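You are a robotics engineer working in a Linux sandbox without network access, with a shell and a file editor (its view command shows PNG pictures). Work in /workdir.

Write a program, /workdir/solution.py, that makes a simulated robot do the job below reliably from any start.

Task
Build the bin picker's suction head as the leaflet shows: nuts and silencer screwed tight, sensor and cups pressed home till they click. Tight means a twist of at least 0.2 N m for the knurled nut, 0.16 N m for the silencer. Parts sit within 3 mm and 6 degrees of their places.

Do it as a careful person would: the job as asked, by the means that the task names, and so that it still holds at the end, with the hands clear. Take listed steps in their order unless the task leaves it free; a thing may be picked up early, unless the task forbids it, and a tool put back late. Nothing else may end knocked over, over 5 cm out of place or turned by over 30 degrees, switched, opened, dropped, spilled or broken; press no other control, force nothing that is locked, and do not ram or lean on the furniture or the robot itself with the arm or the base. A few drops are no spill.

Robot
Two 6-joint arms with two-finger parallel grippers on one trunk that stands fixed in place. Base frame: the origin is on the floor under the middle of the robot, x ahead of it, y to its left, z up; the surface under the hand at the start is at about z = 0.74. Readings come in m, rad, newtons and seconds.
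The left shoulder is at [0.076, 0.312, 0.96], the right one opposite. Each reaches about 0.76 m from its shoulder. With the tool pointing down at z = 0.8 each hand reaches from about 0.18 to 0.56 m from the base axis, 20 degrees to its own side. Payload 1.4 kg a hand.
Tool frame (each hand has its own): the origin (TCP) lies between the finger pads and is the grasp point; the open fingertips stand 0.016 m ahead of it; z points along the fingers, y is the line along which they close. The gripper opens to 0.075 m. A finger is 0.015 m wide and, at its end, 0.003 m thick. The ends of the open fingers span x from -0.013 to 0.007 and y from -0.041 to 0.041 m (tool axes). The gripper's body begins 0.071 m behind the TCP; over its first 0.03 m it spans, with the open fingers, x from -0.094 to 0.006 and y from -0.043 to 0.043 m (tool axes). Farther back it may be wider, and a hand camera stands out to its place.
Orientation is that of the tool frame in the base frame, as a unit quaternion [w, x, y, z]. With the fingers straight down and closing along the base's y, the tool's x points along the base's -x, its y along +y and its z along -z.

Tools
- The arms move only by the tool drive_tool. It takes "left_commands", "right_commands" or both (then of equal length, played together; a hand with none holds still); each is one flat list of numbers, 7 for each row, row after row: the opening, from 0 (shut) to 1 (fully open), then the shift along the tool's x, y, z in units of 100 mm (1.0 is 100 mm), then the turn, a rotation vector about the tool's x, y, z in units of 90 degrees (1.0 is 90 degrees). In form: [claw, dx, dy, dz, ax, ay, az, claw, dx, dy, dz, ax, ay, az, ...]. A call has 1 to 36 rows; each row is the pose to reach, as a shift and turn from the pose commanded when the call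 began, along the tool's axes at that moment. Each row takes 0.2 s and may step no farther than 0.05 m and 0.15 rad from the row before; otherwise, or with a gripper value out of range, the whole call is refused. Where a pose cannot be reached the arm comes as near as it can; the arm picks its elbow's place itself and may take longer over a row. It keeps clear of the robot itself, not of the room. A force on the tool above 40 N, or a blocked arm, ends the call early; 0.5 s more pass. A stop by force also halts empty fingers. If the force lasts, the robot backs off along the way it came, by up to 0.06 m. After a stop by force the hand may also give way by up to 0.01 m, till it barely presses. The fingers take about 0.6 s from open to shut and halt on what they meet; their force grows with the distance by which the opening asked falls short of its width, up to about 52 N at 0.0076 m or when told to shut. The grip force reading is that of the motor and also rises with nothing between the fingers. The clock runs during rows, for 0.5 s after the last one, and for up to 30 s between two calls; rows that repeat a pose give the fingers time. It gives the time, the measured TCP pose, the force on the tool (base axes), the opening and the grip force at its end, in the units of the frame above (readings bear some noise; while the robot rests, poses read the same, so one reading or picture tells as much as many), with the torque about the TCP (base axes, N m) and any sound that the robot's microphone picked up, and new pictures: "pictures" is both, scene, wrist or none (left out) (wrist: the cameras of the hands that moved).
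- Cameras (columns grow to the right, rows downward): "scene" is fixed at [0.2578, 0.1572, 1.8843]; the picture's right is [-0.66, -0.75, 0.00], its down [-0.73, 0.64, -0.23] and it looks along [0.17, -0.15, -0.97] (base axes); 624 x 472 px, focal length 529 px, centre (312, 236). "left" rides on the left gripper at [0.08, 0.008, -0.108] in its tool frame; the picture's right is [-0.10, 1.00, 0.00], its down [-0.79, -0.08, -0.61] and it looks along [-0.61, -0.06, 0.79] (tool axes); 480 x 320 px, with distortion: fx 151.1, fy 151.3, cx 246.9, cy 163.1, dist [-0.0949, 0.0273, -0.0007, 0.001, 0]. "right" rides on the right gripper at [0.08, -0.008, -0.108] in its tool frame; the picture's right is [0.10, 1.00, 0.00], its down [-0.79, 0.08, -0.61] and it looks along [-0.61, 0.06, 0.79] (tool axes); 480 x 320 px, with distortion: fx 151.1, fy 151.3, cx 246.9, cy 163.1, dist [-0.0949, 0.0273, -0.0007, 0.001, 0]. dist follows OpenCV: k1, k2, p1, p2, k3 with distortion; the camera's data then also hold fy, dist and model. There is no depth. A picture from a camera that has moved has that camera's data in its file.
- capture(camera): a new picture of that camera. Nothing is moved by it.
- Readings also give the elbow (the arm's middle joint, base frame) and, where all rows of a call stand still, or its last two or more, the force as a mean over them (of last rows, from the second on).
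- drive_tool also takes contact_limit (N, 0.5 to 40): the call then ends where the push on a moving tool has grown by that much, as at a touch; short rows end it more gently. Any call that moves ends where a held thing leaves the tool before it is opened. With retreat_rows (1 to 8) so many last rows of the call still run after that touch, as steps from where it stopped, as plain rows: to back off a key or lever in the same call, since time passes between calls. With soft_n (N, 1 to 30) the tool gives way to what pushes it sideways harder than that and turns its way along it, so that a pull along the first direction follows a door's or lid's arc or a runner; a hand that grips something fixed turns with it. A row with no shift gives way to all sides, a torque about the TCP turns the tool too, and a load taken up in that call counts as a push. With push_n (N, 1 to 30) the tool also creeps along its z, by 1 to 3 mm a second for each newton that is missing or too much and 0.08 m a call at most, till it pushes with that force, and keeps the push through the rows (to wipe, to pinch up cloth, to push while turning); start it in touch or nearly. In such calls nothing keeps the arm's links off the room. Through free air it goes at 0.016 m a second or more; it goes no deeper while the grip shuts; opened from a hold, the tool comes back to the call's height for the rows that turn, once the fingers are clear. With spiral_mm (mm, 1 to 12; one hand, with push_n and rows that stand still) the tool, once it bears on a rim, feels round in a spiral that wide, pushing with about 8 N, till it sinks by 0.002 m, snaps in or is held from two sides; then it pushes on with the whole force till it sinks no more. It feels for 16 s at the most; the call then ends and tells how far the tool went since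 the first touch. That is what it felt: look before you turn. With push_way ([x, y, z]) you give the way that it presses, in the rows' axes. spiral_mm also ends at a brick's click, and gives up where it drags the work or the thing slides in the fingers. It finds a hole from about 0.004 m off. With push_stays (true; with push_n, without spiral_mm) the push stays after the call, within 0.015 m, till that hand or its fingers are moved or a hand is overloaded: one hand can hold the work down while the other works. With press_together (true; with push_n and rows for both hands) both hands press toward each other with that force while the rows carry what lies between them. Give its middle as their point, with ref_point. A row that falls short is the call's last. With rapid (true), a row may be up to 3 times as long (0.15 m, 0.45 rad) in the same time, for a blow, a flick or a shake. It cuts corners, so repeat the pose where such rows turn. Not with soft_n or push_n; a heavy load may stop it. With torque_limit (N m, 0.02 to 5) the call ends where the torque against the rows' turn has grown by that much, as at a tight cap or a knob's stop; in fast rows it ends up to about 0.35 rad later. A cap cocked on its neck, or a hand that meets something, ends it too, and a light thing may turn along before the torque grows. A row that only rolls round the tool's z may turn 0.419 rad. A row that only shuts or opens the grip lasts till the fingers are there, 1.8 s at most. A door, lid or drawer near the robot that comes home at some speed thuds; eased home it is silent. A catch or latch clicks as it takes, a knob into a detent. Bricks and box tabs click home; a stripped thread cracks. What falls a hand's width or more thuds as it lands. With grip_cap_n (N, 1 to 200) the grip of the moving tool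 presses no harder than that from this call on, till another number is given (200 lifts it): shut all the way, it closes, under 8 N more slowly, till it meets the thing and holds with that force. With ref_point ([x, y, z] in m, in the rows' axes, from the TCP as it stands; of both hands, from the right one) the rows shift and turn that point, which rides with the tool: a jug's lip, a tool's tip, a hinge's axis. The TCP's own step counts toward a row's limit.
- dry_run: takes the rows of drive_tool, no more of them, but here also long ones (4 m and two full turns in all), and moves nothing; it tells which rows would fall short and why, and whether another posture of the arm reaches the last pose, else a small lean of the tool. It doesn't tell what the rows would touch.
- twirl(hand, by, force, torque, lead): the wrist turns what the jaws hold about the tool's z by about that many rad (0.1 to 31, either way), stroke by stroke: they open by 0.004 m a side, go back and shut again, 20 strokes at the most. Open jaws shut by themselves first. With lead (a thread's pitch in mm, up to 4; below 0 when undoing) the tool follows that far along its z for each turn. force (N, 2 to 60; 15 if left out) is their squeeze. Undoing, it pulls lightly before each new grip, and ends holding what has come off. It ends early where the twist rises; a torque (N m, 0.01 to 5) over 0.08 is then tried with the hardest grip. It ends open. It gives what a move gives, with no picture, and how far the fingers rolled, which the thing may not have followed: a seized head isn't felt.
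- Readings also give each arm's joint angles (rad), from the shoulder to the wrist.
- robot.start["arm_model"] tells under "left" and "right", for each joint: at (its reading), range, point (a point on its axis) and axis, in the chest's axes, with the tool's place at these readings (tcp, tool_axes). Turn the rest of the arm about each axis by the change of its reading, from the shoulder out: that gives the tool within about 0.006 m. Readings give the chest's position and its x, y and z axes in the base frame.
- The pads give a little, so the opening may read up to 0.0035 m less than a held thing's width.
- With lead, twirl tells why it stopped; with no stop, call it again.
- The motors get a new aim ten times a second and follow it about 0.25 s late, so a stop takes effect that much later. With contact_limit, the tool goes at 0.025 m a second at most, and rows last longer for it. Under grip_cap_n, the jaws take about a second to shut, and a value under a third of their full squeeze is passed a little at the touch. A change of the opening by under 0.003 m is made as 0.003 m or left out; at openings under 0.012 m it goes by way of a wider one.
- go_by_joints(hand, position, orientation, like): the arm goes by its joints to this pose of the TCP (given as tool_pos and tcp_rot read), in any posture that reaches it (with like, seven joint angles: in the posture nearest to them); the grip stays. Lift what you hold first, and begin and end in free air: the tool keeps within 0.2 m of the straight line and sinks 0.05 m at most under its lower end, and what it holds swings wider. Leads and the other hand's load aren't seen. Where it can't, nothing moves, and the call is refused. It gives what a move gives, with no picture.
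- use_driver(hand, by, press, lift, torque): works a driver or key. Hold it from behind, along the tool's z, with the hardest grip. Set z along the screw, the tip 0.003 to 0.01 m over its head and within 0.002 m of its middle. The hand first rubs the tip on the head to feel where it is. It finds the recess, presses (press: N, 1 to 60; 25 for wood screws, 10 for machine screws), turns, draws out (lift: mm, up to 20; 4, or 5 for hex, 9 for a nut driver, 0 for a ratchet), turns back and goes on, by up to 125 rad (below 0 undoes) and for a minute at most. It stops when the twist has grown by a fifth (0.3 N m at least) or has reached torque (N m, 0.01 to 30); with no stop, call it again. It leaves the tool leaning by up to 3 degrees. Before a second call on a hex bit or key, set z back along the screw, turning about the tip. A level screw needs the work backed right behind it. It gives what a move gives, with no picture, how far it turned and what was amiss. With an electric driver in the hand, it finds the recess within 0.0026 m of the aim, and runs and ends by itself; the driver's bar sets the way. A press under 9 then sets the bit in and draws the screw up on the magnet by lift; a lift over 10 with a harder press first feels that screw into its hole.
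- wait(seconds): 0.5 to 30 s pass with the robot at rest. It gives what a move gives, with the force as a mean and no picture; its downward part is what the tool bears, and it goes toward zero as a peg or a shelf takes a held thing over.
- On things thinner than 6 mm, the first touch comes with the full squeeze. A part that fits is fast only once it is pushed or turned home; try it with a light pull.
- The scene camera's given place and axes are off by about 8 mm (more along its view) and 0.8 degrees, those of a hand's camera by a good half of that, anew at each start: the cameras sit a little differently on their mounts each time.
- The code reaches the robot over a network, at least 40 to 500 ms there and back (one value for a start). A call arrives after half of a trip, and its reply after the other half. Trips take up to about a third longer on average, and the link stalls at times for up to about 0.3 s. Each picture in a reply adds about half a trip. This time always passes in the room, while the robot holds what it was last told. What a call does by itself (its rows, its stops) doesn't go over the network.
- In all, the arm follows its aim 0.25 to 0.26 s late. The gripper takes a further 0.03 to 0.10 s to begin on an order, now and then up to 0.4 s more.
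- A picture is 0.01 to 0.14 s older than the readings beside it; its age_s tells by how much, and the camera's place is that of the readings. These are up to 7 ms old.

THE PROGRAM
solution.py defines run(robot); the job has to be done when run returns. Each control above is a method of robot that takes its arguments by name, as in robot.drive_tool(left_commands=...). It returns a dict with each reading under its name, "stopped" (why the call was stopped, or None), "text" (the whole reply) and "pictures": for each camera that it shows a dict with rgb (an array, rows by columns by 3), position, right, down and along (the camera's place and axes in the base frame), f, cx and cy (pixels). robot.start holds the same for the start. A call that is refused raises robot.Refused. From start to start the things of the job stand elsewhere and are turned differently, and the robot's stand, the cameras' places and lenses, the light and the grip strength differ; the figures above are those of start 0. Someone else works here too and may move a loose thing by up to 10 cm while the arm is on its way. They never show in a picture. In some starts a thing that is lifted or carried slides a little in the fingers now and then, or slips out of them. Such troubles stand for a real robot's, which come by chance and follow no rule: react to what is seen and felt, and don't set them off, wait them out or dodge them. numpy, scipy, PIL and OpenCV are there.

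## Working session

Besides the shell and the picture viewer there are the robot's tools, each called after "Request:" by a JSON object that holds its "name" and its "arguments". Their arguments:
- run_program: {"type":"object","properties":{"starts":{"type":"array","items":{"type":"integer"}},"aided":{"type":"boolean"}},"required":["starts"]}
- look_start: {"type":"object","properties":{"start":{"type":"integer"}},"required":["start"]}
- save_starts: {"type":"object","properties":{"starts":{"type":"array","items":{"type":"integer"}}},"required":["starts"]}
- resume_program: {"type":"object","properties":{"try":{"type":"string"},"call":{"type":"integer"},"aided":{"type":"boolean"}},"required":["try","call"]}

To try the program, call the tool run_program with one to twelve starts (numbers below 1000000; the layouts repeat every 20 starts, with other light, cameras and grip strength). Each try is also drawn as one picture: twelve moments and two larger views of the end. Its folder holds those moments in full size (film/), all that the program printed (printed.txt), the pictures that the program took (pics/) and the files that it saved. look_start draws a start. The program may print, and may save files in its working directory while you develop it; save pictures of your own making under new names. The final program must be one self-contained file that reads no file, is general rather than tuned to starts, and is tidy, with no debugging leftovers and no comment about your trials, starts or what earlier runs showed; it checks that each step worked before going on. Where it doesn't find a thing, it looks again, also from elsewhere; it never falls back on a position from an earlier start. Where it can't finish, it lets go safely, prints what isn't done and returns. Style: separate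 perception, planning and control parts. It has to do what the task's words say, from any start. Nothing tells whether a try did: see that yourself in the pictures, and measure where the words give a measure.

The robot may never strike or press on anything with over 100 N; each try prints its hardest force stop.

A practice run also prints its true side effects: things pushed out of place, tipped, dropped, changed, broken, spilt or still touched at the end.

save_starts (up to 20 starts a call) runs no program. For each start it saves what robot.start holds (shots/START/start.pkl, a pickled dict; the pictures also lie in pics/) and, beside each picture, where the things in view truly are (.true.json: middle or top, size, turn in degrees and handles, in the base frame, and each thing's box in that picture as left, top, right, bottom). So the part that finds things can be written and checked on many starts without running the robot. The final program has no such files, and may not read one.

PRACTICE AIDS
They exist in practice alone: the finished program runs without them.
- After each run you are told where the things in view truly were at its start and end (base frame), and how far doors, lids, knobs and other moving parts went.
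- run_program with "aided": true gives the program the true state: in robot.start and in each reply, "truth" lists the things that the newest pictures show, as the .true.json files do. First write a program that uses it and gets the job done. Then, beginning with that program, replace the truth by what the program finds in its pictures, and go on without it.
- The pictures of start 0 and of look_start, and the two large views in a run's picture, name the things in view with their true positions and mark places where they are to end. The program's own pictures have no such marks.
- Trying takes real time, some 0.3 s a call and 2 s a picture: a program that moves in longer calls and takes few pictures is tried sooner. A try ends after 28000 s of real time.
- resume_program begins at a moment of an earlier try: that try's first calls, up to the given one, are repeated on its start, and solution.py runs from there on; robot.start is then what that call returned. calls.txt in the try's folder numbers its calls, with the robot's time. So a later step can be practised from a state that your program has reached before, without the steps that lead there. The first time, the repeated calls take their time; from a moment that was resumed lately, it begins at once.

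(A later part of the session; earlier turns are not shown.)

```bash
cd /workdir; ls; wc -l src/*; cat src/g_job.py
```

```text
build.py
crop.py
dev
e1.py
ed.py
kin.py
mont.py
pics
runs
sc.py
sheet.py
shots
solution.py
src
src_v1
start0
tr.py
v
  106 src/a_geometry.py
  219 src/b_models.py
  264 src/c_tracking.py
  159 src/d_bench.py
  249 src/e_planning.py
  128 src/f_control.py
  522 src/g_job.py
 1647 total
# ======================================================================================
# The job
# ======================================================================================

class Part:
    """How a kind of thing is held and fitted.

    The jaws pinch it at a height over its foot, where it has a width, with a squeeze under which it may give.
    Its foot meets the hole or pin at the height mouth on the manifold, is led in by depth and ends at the
    height seat. A screwed thing is tight at the twist (N m).
    """

    def __init__(self, pinch, width, squeeze, weight, mouth, depth, seat, finish, twist=0.0, give=0.0):
        self.pinch, self.width, self.squeeze, self.weight, self.give = pinch, width, squeeze, weight, give
        self.mouth, self.depth, self.seat, self.finish, self.twist = mouth, depth, seat, finish, twist

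    def fills(self, opening):
        return -4.2 - self.give < opening - self.width < 1.8


PARTS = {
    'nozzle': Part(36, 13, 200, 0.3, PORT_TOP, 6, DECK - 16, 'drop'),
    'filter': Part(24, 18, 25, 0.0, DECK, 5, DECK - 16, 'drop'),
    'gasket': Part(-1, 19, 200, 0.5, STUD_TOP, 19, DECK, 'drop'),
    'plate': Part(22.5, 49, 200, 2.5, STUD_TOP, 26, DECK + 4, 'drop'),
    'nut': Part(13, 28, 200, 0.2, STUD_TOP, 2, DECK + 20, 'screw', 0.2),
    'silencer': Part(31, 32, 200, 0.2, PORT_TOP, 1.2, DECK, 'screw', 0.16),
    'sensor': Part(40, 18, 200, 0.3, DECK, 5, DECK - 16, 'press'),
    'small cup': Part(32, 27, 25, 0.0, DECK + 34, 5, DECK + 24, 'press', give=11),
    'large cup': Part(32, 36, 25, 0.0, DECK + 34, 5, DECK + 24, 'press', give=14),
}
PITCH = 1.25
LEAFLET = [('nozzle', PORT), *[('filter', y) for y in POCKETS[::-1]], ('gasket', 0), ('plate', 0),
           *[('nut', y) for y in STUDS[::-1]], ('silencer', PORT), ('sensor', SOCKET),
           ('small cup', -20), ('small cup', 20), ('large cup', -60), ('large cup', 60)]
# Where a thing is tried in turn, along the hand's heading and across it, from where its hole should be.
PECKS = ((0, 0), (0, 0), (1.3, 0), (-1.3, 0), (2.6, 0), (-2.6, 0), (0.6, 1.1), (-0.6, -1.1), (-0.6, 1.1), (0.6, -1.1),
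         (3.9, 0), (-3.9, 0), (2, 1.1), (-2, -1.1), (-2, 1.1), (2, -1.1))
# Places to look from with the left hand (the right one mirrors them): x, y, and heading, lean and roll in degrees.
STATIONS = ((435, 100, -20, 18), (450, 320, 0, 18))
MORE_STATIONS = ((685, 210, -8, 40, 75), (545, 160, -25, 30), (340, 140, -20, 0), (400, 440, 20, 15))


class Way:
    """A plan for one hand to move a thing: its cost, the grasp, and the lean and headings at the far end."""

    def __init__(self, hand, cost, grasp, lean=None, headings=None):
        self.hand, self.cost, self.grasp, self.lean, self.headings = hand, cost, grasp, lean, headings

    @property
    def heading(self):
        return None if self.headings is None else np.mean(self.headings)


class Job:
    EASY = 9.0      # the cost up to which a plan is taken without weighing others
    HARD = 120.0    # the cost beyond which it is not tried

    def __init__(self, robot):
        self.robot = robot
        self.hands = [Hand(robot, 'left'), Hand(robot, 'right')]
        self.bench = Bench()
        self.to_do = list(LEAFLET)

    def on_manifold(self, y, z):
        return self.bench.one('manifold').T @ pose((0, y, z))

    def other_hand(self, hand):
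        return self.hands[hand is self.hands[0]]

    def hand_near(self, place):
        return min(self.hands, key=lambda hand: norm(hand.arm.base - place))

    # ---- moving ----------------------------------------------------------------------

    def station(self, hand, x, y, heading, lean, roll=0):
        side = np.sign(hand.arm.base[1])
        axes = tool_axes(side * heading * DEG, lean * DEG) @ rot(UP * side * roll * DEG)
        return within_reach(hand.arm, pose((x, side * y, TABLE + 210), axes))

    def park(self, hand):
        goal = self.station(hand, 340, 420, 10, 15)
        if norm(hand.true[:3, 3] - goal[:3, 3]) > 50:
            self.move(hand, goal, picture=False)

    def move(self, hand, goal, opening=None, picture=True):
        """Up, over the things and down to the goal."""
        points = hand_points(opening or hand.width, hand.load, hand.grip)
        start = within_reach(hand.arm, shifted(hand.true, UP * 16 * (hand.true[2, 3] < TABLE + 150)), 0.03)
        way = route(hand.arm, start, goal, points, self.bench.others(hand.load))
        legs = [Leg(T, opening=opening, step=25 if hand.load else 45) for T in way[:-1]]
        hand.travel([Leg(start, step=8), *legs, Leg(goal, opening=opening, step=20, rest=1)], picture)

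    def go(self, hand, goal, opening=None):
        self.park(self.other_hand(hand))
        self.move(hand, goal, opening)

    def settle(self, hand, goal, look, within, tries):
        """Moves to the goal (a function, as looks refine it) till the camera shows the hand there."""
        for _ in range(tries):
            hand.travel([Leg(goal(), step=6, rest=1)], picture=True)
            look()
            off = difference(hand.true, goal())
            if norm(off[:2]) < within[0] and abs(off[2]) < within[1] and norm(off[3:]) < 1.2 * DEG:
                return

    # ---- looking ---------------------------------------------------------------------

    def survey(self):
        """Calibrates both hand cameras and maps the bench."""
        views, pictures = {}, {}
        for hand in self.hands:
            self.move(hand, self.station(hand, 340, 420, 10, 15), Hand.FULL)
            hand.gain = table_gain([hand.view((0,) * 6)])
            pictures[hand] = [hand.picture]
            hand.mount = fit_mount(pictures[hand], hand.mount, hand.width, hand.gain)
        for stations in (STATIONS, MORE_STATIONS):
            for hand in self.hands:
                for station in stations:
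                    self.go(hand, self.station(hand, *station))
                    views[hand.view((8, 8, 8, 0.05, 0.05, 0.05))] = hand
                    pictures[hand].append(hand.picture)
                hand.mount = fit_mount(pictures[hand], hand.mount, hand.width, hand.gain)
            placed = self.bench.survey(list(views))
            if self.bench.mapped():
                break
        else:
            raise Trouble('the manifold, the rack and the tray are not all to be seen')
        for view in placed:
            views[view].seen_at(view)
        self.search()

    def search(self, place=None):
        """Looks from one station after another, first over the place, till nothing is missing."""
        stations = [(hand, self.station(hand, *station)) for station in (*MORE_STATIONS[:1], *STATIONS, *MORE_STATIONS[1:])
                    for hand in self.hands]
        if place is not None:
            hand = self.hand_near(place)
            heading = hand.arm.bearing(place)
            over = pose(np.r_[place[:2], TABLE + 170] - rot(UP * heading)[:, 0] * 40, tool_axes(heading, 20 * DEG))
            stations = [(hand, within_reach(hand.arm, over))] + sorted(stations, key=lambda pair: norm(pair[1][:3, 3] - place))
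        views = []
        for hand, T in stations:
            if not self.bench.missing():
                return
            self.go(hand, T, Hand.FULL)
            if self.bench.look(hand):
                views = views[-2:] + [self.bench.last_view]
                self.bench.seek(views)
        if self.bench.missing():
            raise Trouble(f"the {' and the '.join(self.bench.missing())} cannot be found")

    def lose(self, thing, why):
        self.bench.things.remove(thing)
        raise Lost(f'the {thing.kind} {why}', thing.place)

    def sight(self, hand, thing, doubt):
        """Locates a standing thing afresh. Returns how well it showed; one that is hidden is taken on trust."""
        if self.bench.hides(hand, thing):
            return float(bool(self.bench.look(hand)))
        floor = thing.place[2]
        shown = self.bench.look(hand, {thing: (doubt, doubt, 0.8, 0, 0, 0.006 * doubt * thing.long)}).get(thing, 0)
        thing.T = shifted(thing.T, UP * (floor - thing.place[2]))
        return shown

    def look_with_load(self, hand):
        """Locates the hand, and its load, which may have slid in the fingers."""
        self.bench.look(hand)
        doubt = (2, 0.3, 2, 0.02, 0.04, 0.02) if hand.load.long else (0.2, 0.2, 1.5, 0, 0.005, 0)
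        shown, grip = self.bench.inspect_load(hand, doubt)
        for slide in (3, 6, 9, -3) if shown < 0.8 else ():
            other = self.bench.inspect_load(hand, doubt, slide)
            if other[0] > shown + 0.05:
                shown, grip = other
        if shown < 0.3:
            other = self.bench.inspect_load(hand, (3, 0.5, 6, 0.02, 0.15, 0.02), reaches=(12, 8, 5, 3, 2, 1.5))
            if other[0] > 0.65:
                shown, grip = other
        if shown > 0.3:
            hand.grip = grip
            hand.put(hand.true)
        return shown

    # ---- choosing a way --------------------------------------------------------------

    def plan_way(self, hand, thing, foot, screwed=False):
        part, obstacles = PARTS[thing.kind], self.bench.others(thing)
        if thing.long:
            obstacles = [other for other in obstacles if other.kind != 'filter']
            return Way(hand, *plan_long_transfer(hand.arm, thing, foot, UP * part.pinch, part.width + 16, obstacles))
        source, target = thing.place + UP * part.pinch, foot[:3, 3] + UP * part.pinch
        if screwed:
            return Way(hand, *plan_screwing(hand.arm, source, target, part.width + 13, obstacles))
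        return Way(hand, *plan_transfer(hand.arm, source, target, (part.width + 13, part.width + 8), obstacles))

    def best_way(self, thing, foot, screwed=False):
        return min((self.plan_way(hand, thing, foot, screwed) for hand in self.hands), key=lambda way: way.cost)

    def free_spot(self, thing):
        """A clear place on the table that both hands reach."""
        def cost(spot):
            crowding = sum(max(90 - span_to(other, spot), 0) for other in self.bench.others(thing))
            return norm(spot[:2] - (400, 0)) + 4 * crowding
        return pose(min((np.array([x, y, TABLE]) for x in range(340, 470, 15) for y in range(-150, 151, 15)), key=cost))

    # ---- taking and leaving ----------------------------------------------------------

    def approach(self, way, thing):
        """Brings the open jaws round the thing."""
        if way.cost > self.HARD:
            raise Trouble(f'the {thing.kind} is out of reach')
        hand, relative = way.hand, inverse(thing.T) @ way.grasp
        self.go(hand, shifted(way.grasp, UP * 30), PARTS[thing.kind].width + (16 if thing.long else 13))
        if (thing.long or self.sight(hand, thing, 1.2) < 0.5) and self.sight(hand, thing, 4) < 0.3:
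            self.lose(thing, 'is not where it was')
        self.settle(hand, lambda: thing.T @ relative, lambda: self.sight(hand, thing, 0.6), (1.7, 1.8), 4)

    def pick(self, way, thing):
        hand, part = way.hand, PARTS[thing.kind]
        self.approach(way, thing)
        hand.follow([Leg(opening=0, rest=3)], picture=True, grip_cap_n=part.squeeze)
        self.sight(hand, thing, 2 if thing.long else 0.5)
        if not part.fills(hand.width):
            if self.bench.hides(hand, thing):
                self.lose(thing, 'is not between the jaws')
            raise Trouble(f'the jaws closed to {hand.width:.0f} mm on the {thing.kind}')
        grip = inverse(hand.true) @ thing.T
        pinch = carry(grip, (0, 0, part.pinch))
        hand.hold(thing, twisted(grip, np.r_[0, -pinch[1], 0, np.cross(grip[:3, 2], grip[:3, 2] * [1, 0, 1])], pinch), part.weight)
        thing.rest = thing.T

    def holding_at(self, hand, foot, heading=None):
        """The tool's pose that puts the load's foot at a pose; a round load may be turned to the heading."""
        T = foot @ inverse(hand.grip)
        return T if heading is None else turned(T, wrap(heading - yaw_of(T)), foot[:3, 3])

    def release(self, hand, room):
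        """Eases off, opens the jaws and lifts the hand clear."""
        width = max(hand.width, PARTS[hand.load.kind].width - 1.5) if hand.load else hand.width
        hand.let_go()
        hand.follow([Leg(hand.true, step=15, rest=1), Leg(opening=width + room, rest=2),
                     Leg(shifted(hand.true, UP * 28), step=10, rest=1)], picture=True)

    def set_down(self, hand, foot, heading):
        thing = hand.load
        self.go(hand, self.holding_at(hand, shifted(foot, UP * 20), heading))
        self.look_with_load(hand)
        self.settle(hand, lambda: self.holding_at(hand, shifted(foot, UP * 6), heading), lambda: self.look_with_load(hand), (3, 3), 2)
        hand.follow([Leg(self.holding_at(hand, foot, heading), -UP, step=2.5, rest=1)])
        self.leave_at(hand, foot, 16 if thing.long else 20)

    def leave_at(self, hand, foot, room):
        thing = hand.load
        thing.T = foot
        self.release(hand, room)
        if self.sight(hand, thing, 4) < 0.3:
            self.lose(thing, 'does not stand where it was set down')

    def draw_out(self, thing, heading, foot):
        """Reaches over the manifold, looking on the way down, and slides the thing along the table to the foot."""
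        def plan():
            return Way(hand, *plan_reach_over(hand.arm, thing.place + UP * part.pinch, heading, opening, self.bench.others(thing)))

        def above(height):
            return within_reach(hand.arm, shifted(plan().grasp, UP * height), 0.08)

        hand, part = self.hand_near(thing.place), PARTS[thing.kind]
        opening = part.width + 13
        self.go(hand, above(95), opening)
        self.bench.look(hand)
        self.settle(hand, lambda: above(65), lambda: self.bench.look(hand), (4, 4), 2)
        self.pick(plan(), thing)
        hand.follow([Leg(shifted(hand.true, foot[:3, 3] + UP - thing.place), step=5, rest=1)], picture=True)
        self.bench.look(hand)
        self.leave_at(hand, pose(np.r_[thing.place[:2], TABLE]), 10)

    def clear_behind(self):
        """Brings out what stands behind the manifold, before more parts on it bar the way."""
        manifold = self.bench.one('manifold').T
        across = manifold if manifold[0, 0] > 0 else turned(manifold, np.pi, manifold[:3, 3])
        for thing in [thing for thing in self.bench.things if not (thing.long or thing.fitted)]:
            x, y, _ = carry(inverse(across), thing.place)
            if x > 25 and abs(y) < 192:
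                spot = self.free_spot(thing)
                way = self.best_way(thing, spot)
                if way.cost < self.EASY:
                    self.pick(way, thing)
                    self.set_down(way.hand, spot, way.heading)
                elif x < 75:
                    self.draw_out(thing, yaw_of(across), across @ pose((x, np.copysign(205, y), 0)))

    def fetch(self, thing, foot, screwed):
        """Takes the thing with a hand that can bring it to the foot; the other hand may first move it nearer."""
        way = self.best_way(thing, foot, screwed)
        if way.cost > self.EASY and not thing.long:
            spot = self.free_spot(thing)
            first, start = self.best_way(thing, spot), thing.T
            thing.T = spot
            second, thing.T = self.best_way(thing, foot, screwed), start
            if max(first.cost, second.cost) < way.cost - 3:
                self.pick(first, thing)
                self.set_down(first.hand, spot, first.heading)
                way = self.best_way(thing, foot, screwed)
        self.pick(way, thing)
        return way

    # ---- fitting ---------------------------------------------------------------------

    def enter(self, hand, mouth, heading, wanted):
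        """Brings the load's foot depth below the mouth (a pose) of its hole or pin, pecking till it finds it."""
        def at(height):
            return self.holding_at(hand, shifted(mouth, UP * height + aside), heading)

        def sunk():
            self.look_with_load(hand)
            return mouth[2, 3] - hand.load.place[2]

        aside, push = np.zeros(3), -UP * (2 if hand.load.long else 2.5)
        self.go(hand, at(20))
        self.look_with_load(hand)
        for along, across in PECKS:
            aside = rot(UP * yaw_of(hand.true)) @ (along, across, 0)
            self.settle(hand, lambda: at(6), lambda: self.look_with_load(hand), (1.05, 4), 4)
            hand.follow([Leg(at(-1), step=2.5), Leg(at(-2), push, step=4, rest=1)], picture=True)
            reached, depth = sunk(), min(wanted, 10)
            if min(1.2, depth / 2) < reached < depth - 1:
                hand.follow([Leg(at(-depth), push, step=4, rest=1)], picture=True)
                reached = sunk()
            if reached > min(depth - 1, 7):
                return
            hand.follow([Leg(shifted(hand.true, UP * 14), step=6)])
        raise Trouble(f'the {hand.load.kind} does not go in')

    def lower(self, hand, mouth, depth):
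        """Lowers a long load along its pins, no farther than leaves the fingers room to open."""
        def at(depth):
            return self.holding_at(hand, shifted(mouth, -UP * depth))

        points, others = np.r_[gripper_points(hand.width), gripper_points(hand.width + 14)], self.bench.others(hand.load)
        while gaps(carry(at(depth), points), near(others, mouth[:3, 3], 100)).min() < 3.5:
            depth -= 0.5
        self.settle(hand, lambda: at(depth), lambda: self.look_with_load(hand), (4, 1.8), 3)

    def press_home(self, hand, seat, heading):
        """Gives the held thing short pushes, each firmer than the last, till it clicks."""
        clicks, T = hand.clicks, self.holding_at(hand, seat, heading)
        push = 0.15 * rot(UP * yaw_of(T))[:, 0] - UP
        for force in (20, 23, 26, 29):
            ease_off = Leg(T, 2 * push, step=25, rest=1)
            try:
                hand.follow([Leg(T, 3 * push, step=8), Leg(T, force * push, step=25, rest=1), ease_off], picture=True)
            except Stopped:
                hand.follow([ease_off], picture=True)
            self.bench.look(hand)
            if hand.clicks > clicks:
                return
        raise Trouble(f'the {hand.load.kind} does not click home')

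    def start_thread(self, way, seat):
        """Gives the held thing, which stands on its thread, a first turn, from which on it counts as fitted."""
        hand, thing = way.hand, way.hand.load
        place = np.r_[seat[:2, 3], carry(hand.true, PINCH)[2]]
        hand.follow(turning(place, way.lean, way.heading, way.headings[1], -UP * 2.5), picture=True, grip_cap_n=35)
        self.bench.look(hand)
        hand.let_go()
        thing.T, thing.fitted = pose(np.r_[seat[:2, 3], thing.place[2]]), True

    def screw_down(self, way, thing, seat):
        """Turns the thing between the jaws stroke by stroke till it is tight."""
        hand, part, (first, last) = way.hand, PARTS[thing.kind], way.headings
        place = seat[:3, 3] + UP * (part.pinch + 1)

        def go_back(heading, look):
            hand.follow([Leg(hand.true), Leg(opening=part.width + 11, rest=1),
                         *turning(place, way.lean, yaw_of(hand.true), heading)], picture=look)
            if look:
                self.bench.look(hand, {thing: (0, 0, 3, 0, 0, 0)})

        drags = []
        for stroke in range(45):
            go_back(first, stroke % 4 == 0)
            # Fingers that turn on round a seated thing roll off it, so near the seat they turn in pieces.
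            pieces = 1 if thing.place[2] > seat[2, 3] + 2.2 else int(np.ceil((first - last) / (15 * DEG)))
            headings, legs = np.linspace(first, last, pieces + 1), [Leg(opening=0, rest=3)]
            for start, end in zip(headings, headings[1:]):
                hand.follow(legs + turning(place, way.lean, start, end, -UP * 2 * (stroke < 5)), grip_cap_n=35)
                if not part.fills(hand.width):
                    self.lose(thing, 'has come off its thread')
                thing.T = shifted(thing.T, -UP * min(PITCH * (start - end) / (2 * np.pi), thing.place[2] - seat[2, 3]))
                legs, drags = [], drags + [hand.moment[2]]
                drag = max(np.median(drags), 0) if len(drags) > 2 else 0.05
                if hand.moment[2] > drag + 0.12:
                    go_back(way.heading + 20 * DEG, True)
                    if self.tighten(way, place, drag, part):
                        return
                    break
        raise Trouble(f'the {thing.kind} does not get tight')

    def tighten(self, way, place, drag, part):
        """Turns on in small steps with the hardest grip. Returns whether the twist beyond the drag is enough."""
        hand, wanted, twists, headings = way.hand, part.twist, [], way.heading + np.arange(20, -21, -4) * DEG
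        hand.follow([Leg(opening=0, rest=3)], grip_cap_n=200)
        for start, end in zip(headings, headings[1:]):
            hand.follow(turning(place, way.lean, start, end))
            twists.append(hand.moment[2] - drag)
            if twists[-1] > wanted + 0.15 or (len(twists) > 2 and min(twists[-3:]) > wanted + 0.05):
                return part.fills(hand.width)
        return False

    def check_seat(self, hand, thing, seat):
        """Makes sure from the picture that the thing which the hand has just left sits at its seat."""
        doubt = (0.6, 0.6, 3, 0.01, 0.01, 0.005) if thing.long else (0.4, 0.4, 3, 0, 0, 0)
        shown = []
        for rise in (0, 35):
            if rise:
                hand.follow([Leg(within_reach(hand.arm, shifted(hand.true, UP * rise)), step=20, rest=1)], picture=True)
            thing.T = seat
            shown.append(self.bench.look(hand, {thing: doubt}).get(thing, 0) > 0.4)
            if shown[-1] and thing.place[2] < seat[2, 3] + 2.2:
                thing.T, thing.fitted = pose(np.r_[thing.place[:2], seat[2, 3]], rot(UP * yaw_of(thing.T))), True
                return
        if all(shown) and PARTS[thing.kind].finish != 'press':
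            raise Trouble(f'the {thing.kind} stands too high')
        if not thing.fitted:
            self.lose(thing, 'does not sit in its place')
        thing.T = seat

    def choose(self, kind, y):
        """The thing for a place: the one that is there already, else the one that lies on the same side."""
        there = near(self.bench.all(kind), self.on_manifold(y, DECK)[:3, 3], 8)
        places = sorted(place for other, place in self.to_do if other == kind)
        loose = sorted((thing for thing in self.bench.all(kind) if not thing.fitted), key=lambda thing: thing.place[1])
        return there[0] if there else loose[places.index(y)]

    def fit_part(self, kind, y):
        part, thing = PARTS[kind], self.choose(kind, y)
        seat, mouth = self.on_manifold(y, part.seat), self.on_manifold(y, part.mouth)
        if thing.fitted and part.finish != 'screw':
            return
        if thing.fitted:
            way = self.best_way(thing, seat, True)
            self.approach(way, thing)
        else:
            way = self.fetch(thing, shifted(mouth, -UP * (part.depth + 1)) if part.finish == 'drop' else seat, part.finish == 'screw')
            self.enter(way.hand, mouth, way.heading, part.depth)
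        hand, clicks = way.hand, way.hand.clicks
        if thing.long:
            self.lower(hand, mouth, part.depth)
        elif part.finish == 'press':
            self.press_home(hand, seat, way.heading)
            thing.fitted = True
        elif part.finish == 'screw':
            if not thing.fitted:
                self.start_thread(way, seat)
            self.screw_down(way, thing, seat)
        self.release(hand, 14 if thing.long else 10)
        if part.finish == 'press' and hand.clicks <= clicks:
            self.lose(thing, 'has popped off again')
        self.check_seat(hand, thing, seat)

    # ---- the whole -------------------------------------------------------------------

    def free(self, hand):
        """Sets down what the hand holds. Returns the place over which it has let a thing slip, if it has."""
        thing = hand.load
        if hand.emptied:
            self.bench.things.remove(thing)
            hand.let_go()
            return thing.place
        if thing and not thing.fitted:
            hand.travel([Leg(within_reach(hand.arm, shifted(hand.true, UP * 25), 0.03), step=6, rest=1)])
            self.set_down(hand, thing.rest if thing.long else self.free_spot(thing), None if thing.long else yaw_of(hand.true))
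        elif thing or hand.opening == 0:
            self.release(hand, 12)
        return None

    def recover(self, place=None):
        """Frees the hands and finds again what has gone astray."""
        for hand in self.hands:
            slipped = self.free(hand)
            place = place if slipped is None else slipped
        self.search(place)

    def build(self):
        setbacks, place = 0, None
        while self.to_do:
            try:
                if not self.bench.mapped():
                    self.survey()
                elif setbacks:
                    self.recover(place)
                self.clear_behind()
                self.fit_part(*self.to_do[0])
                self.to_do.pop(0)
                setbacks = 0
            except (Trouble, self.robot.Refused) as trouble:
                setbacks, place = setbacks + 1, getattr(trouble, 'place', None)
                if setbacks > 5:
                    raise
                print(f'Trying again, as {trouble}.')

    def withdraw(self):
        """Lets go of whatever is still held and takes the hands clear."""
        for hand in self.hands:
            for step in (self.free, self.free, self.park, self.park):
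                try:
                    step(hand)
                except (Trouble, self.robot.Refused) as trouble:
                    print(f'While withdrawing, {trouble}.')


def run(robot):
    job = Job(robot)
    try:
        job.build()
    except Exception as error:
        print(f'Stopped, as {error}.')
    job.withdraw()
    if job.to_do:
        print('Not done:', ', '.join(f'{kind} at {y} mm along the manifold' for kind, y in job.to_do))
    else:
        print('The suction head is built.')
```

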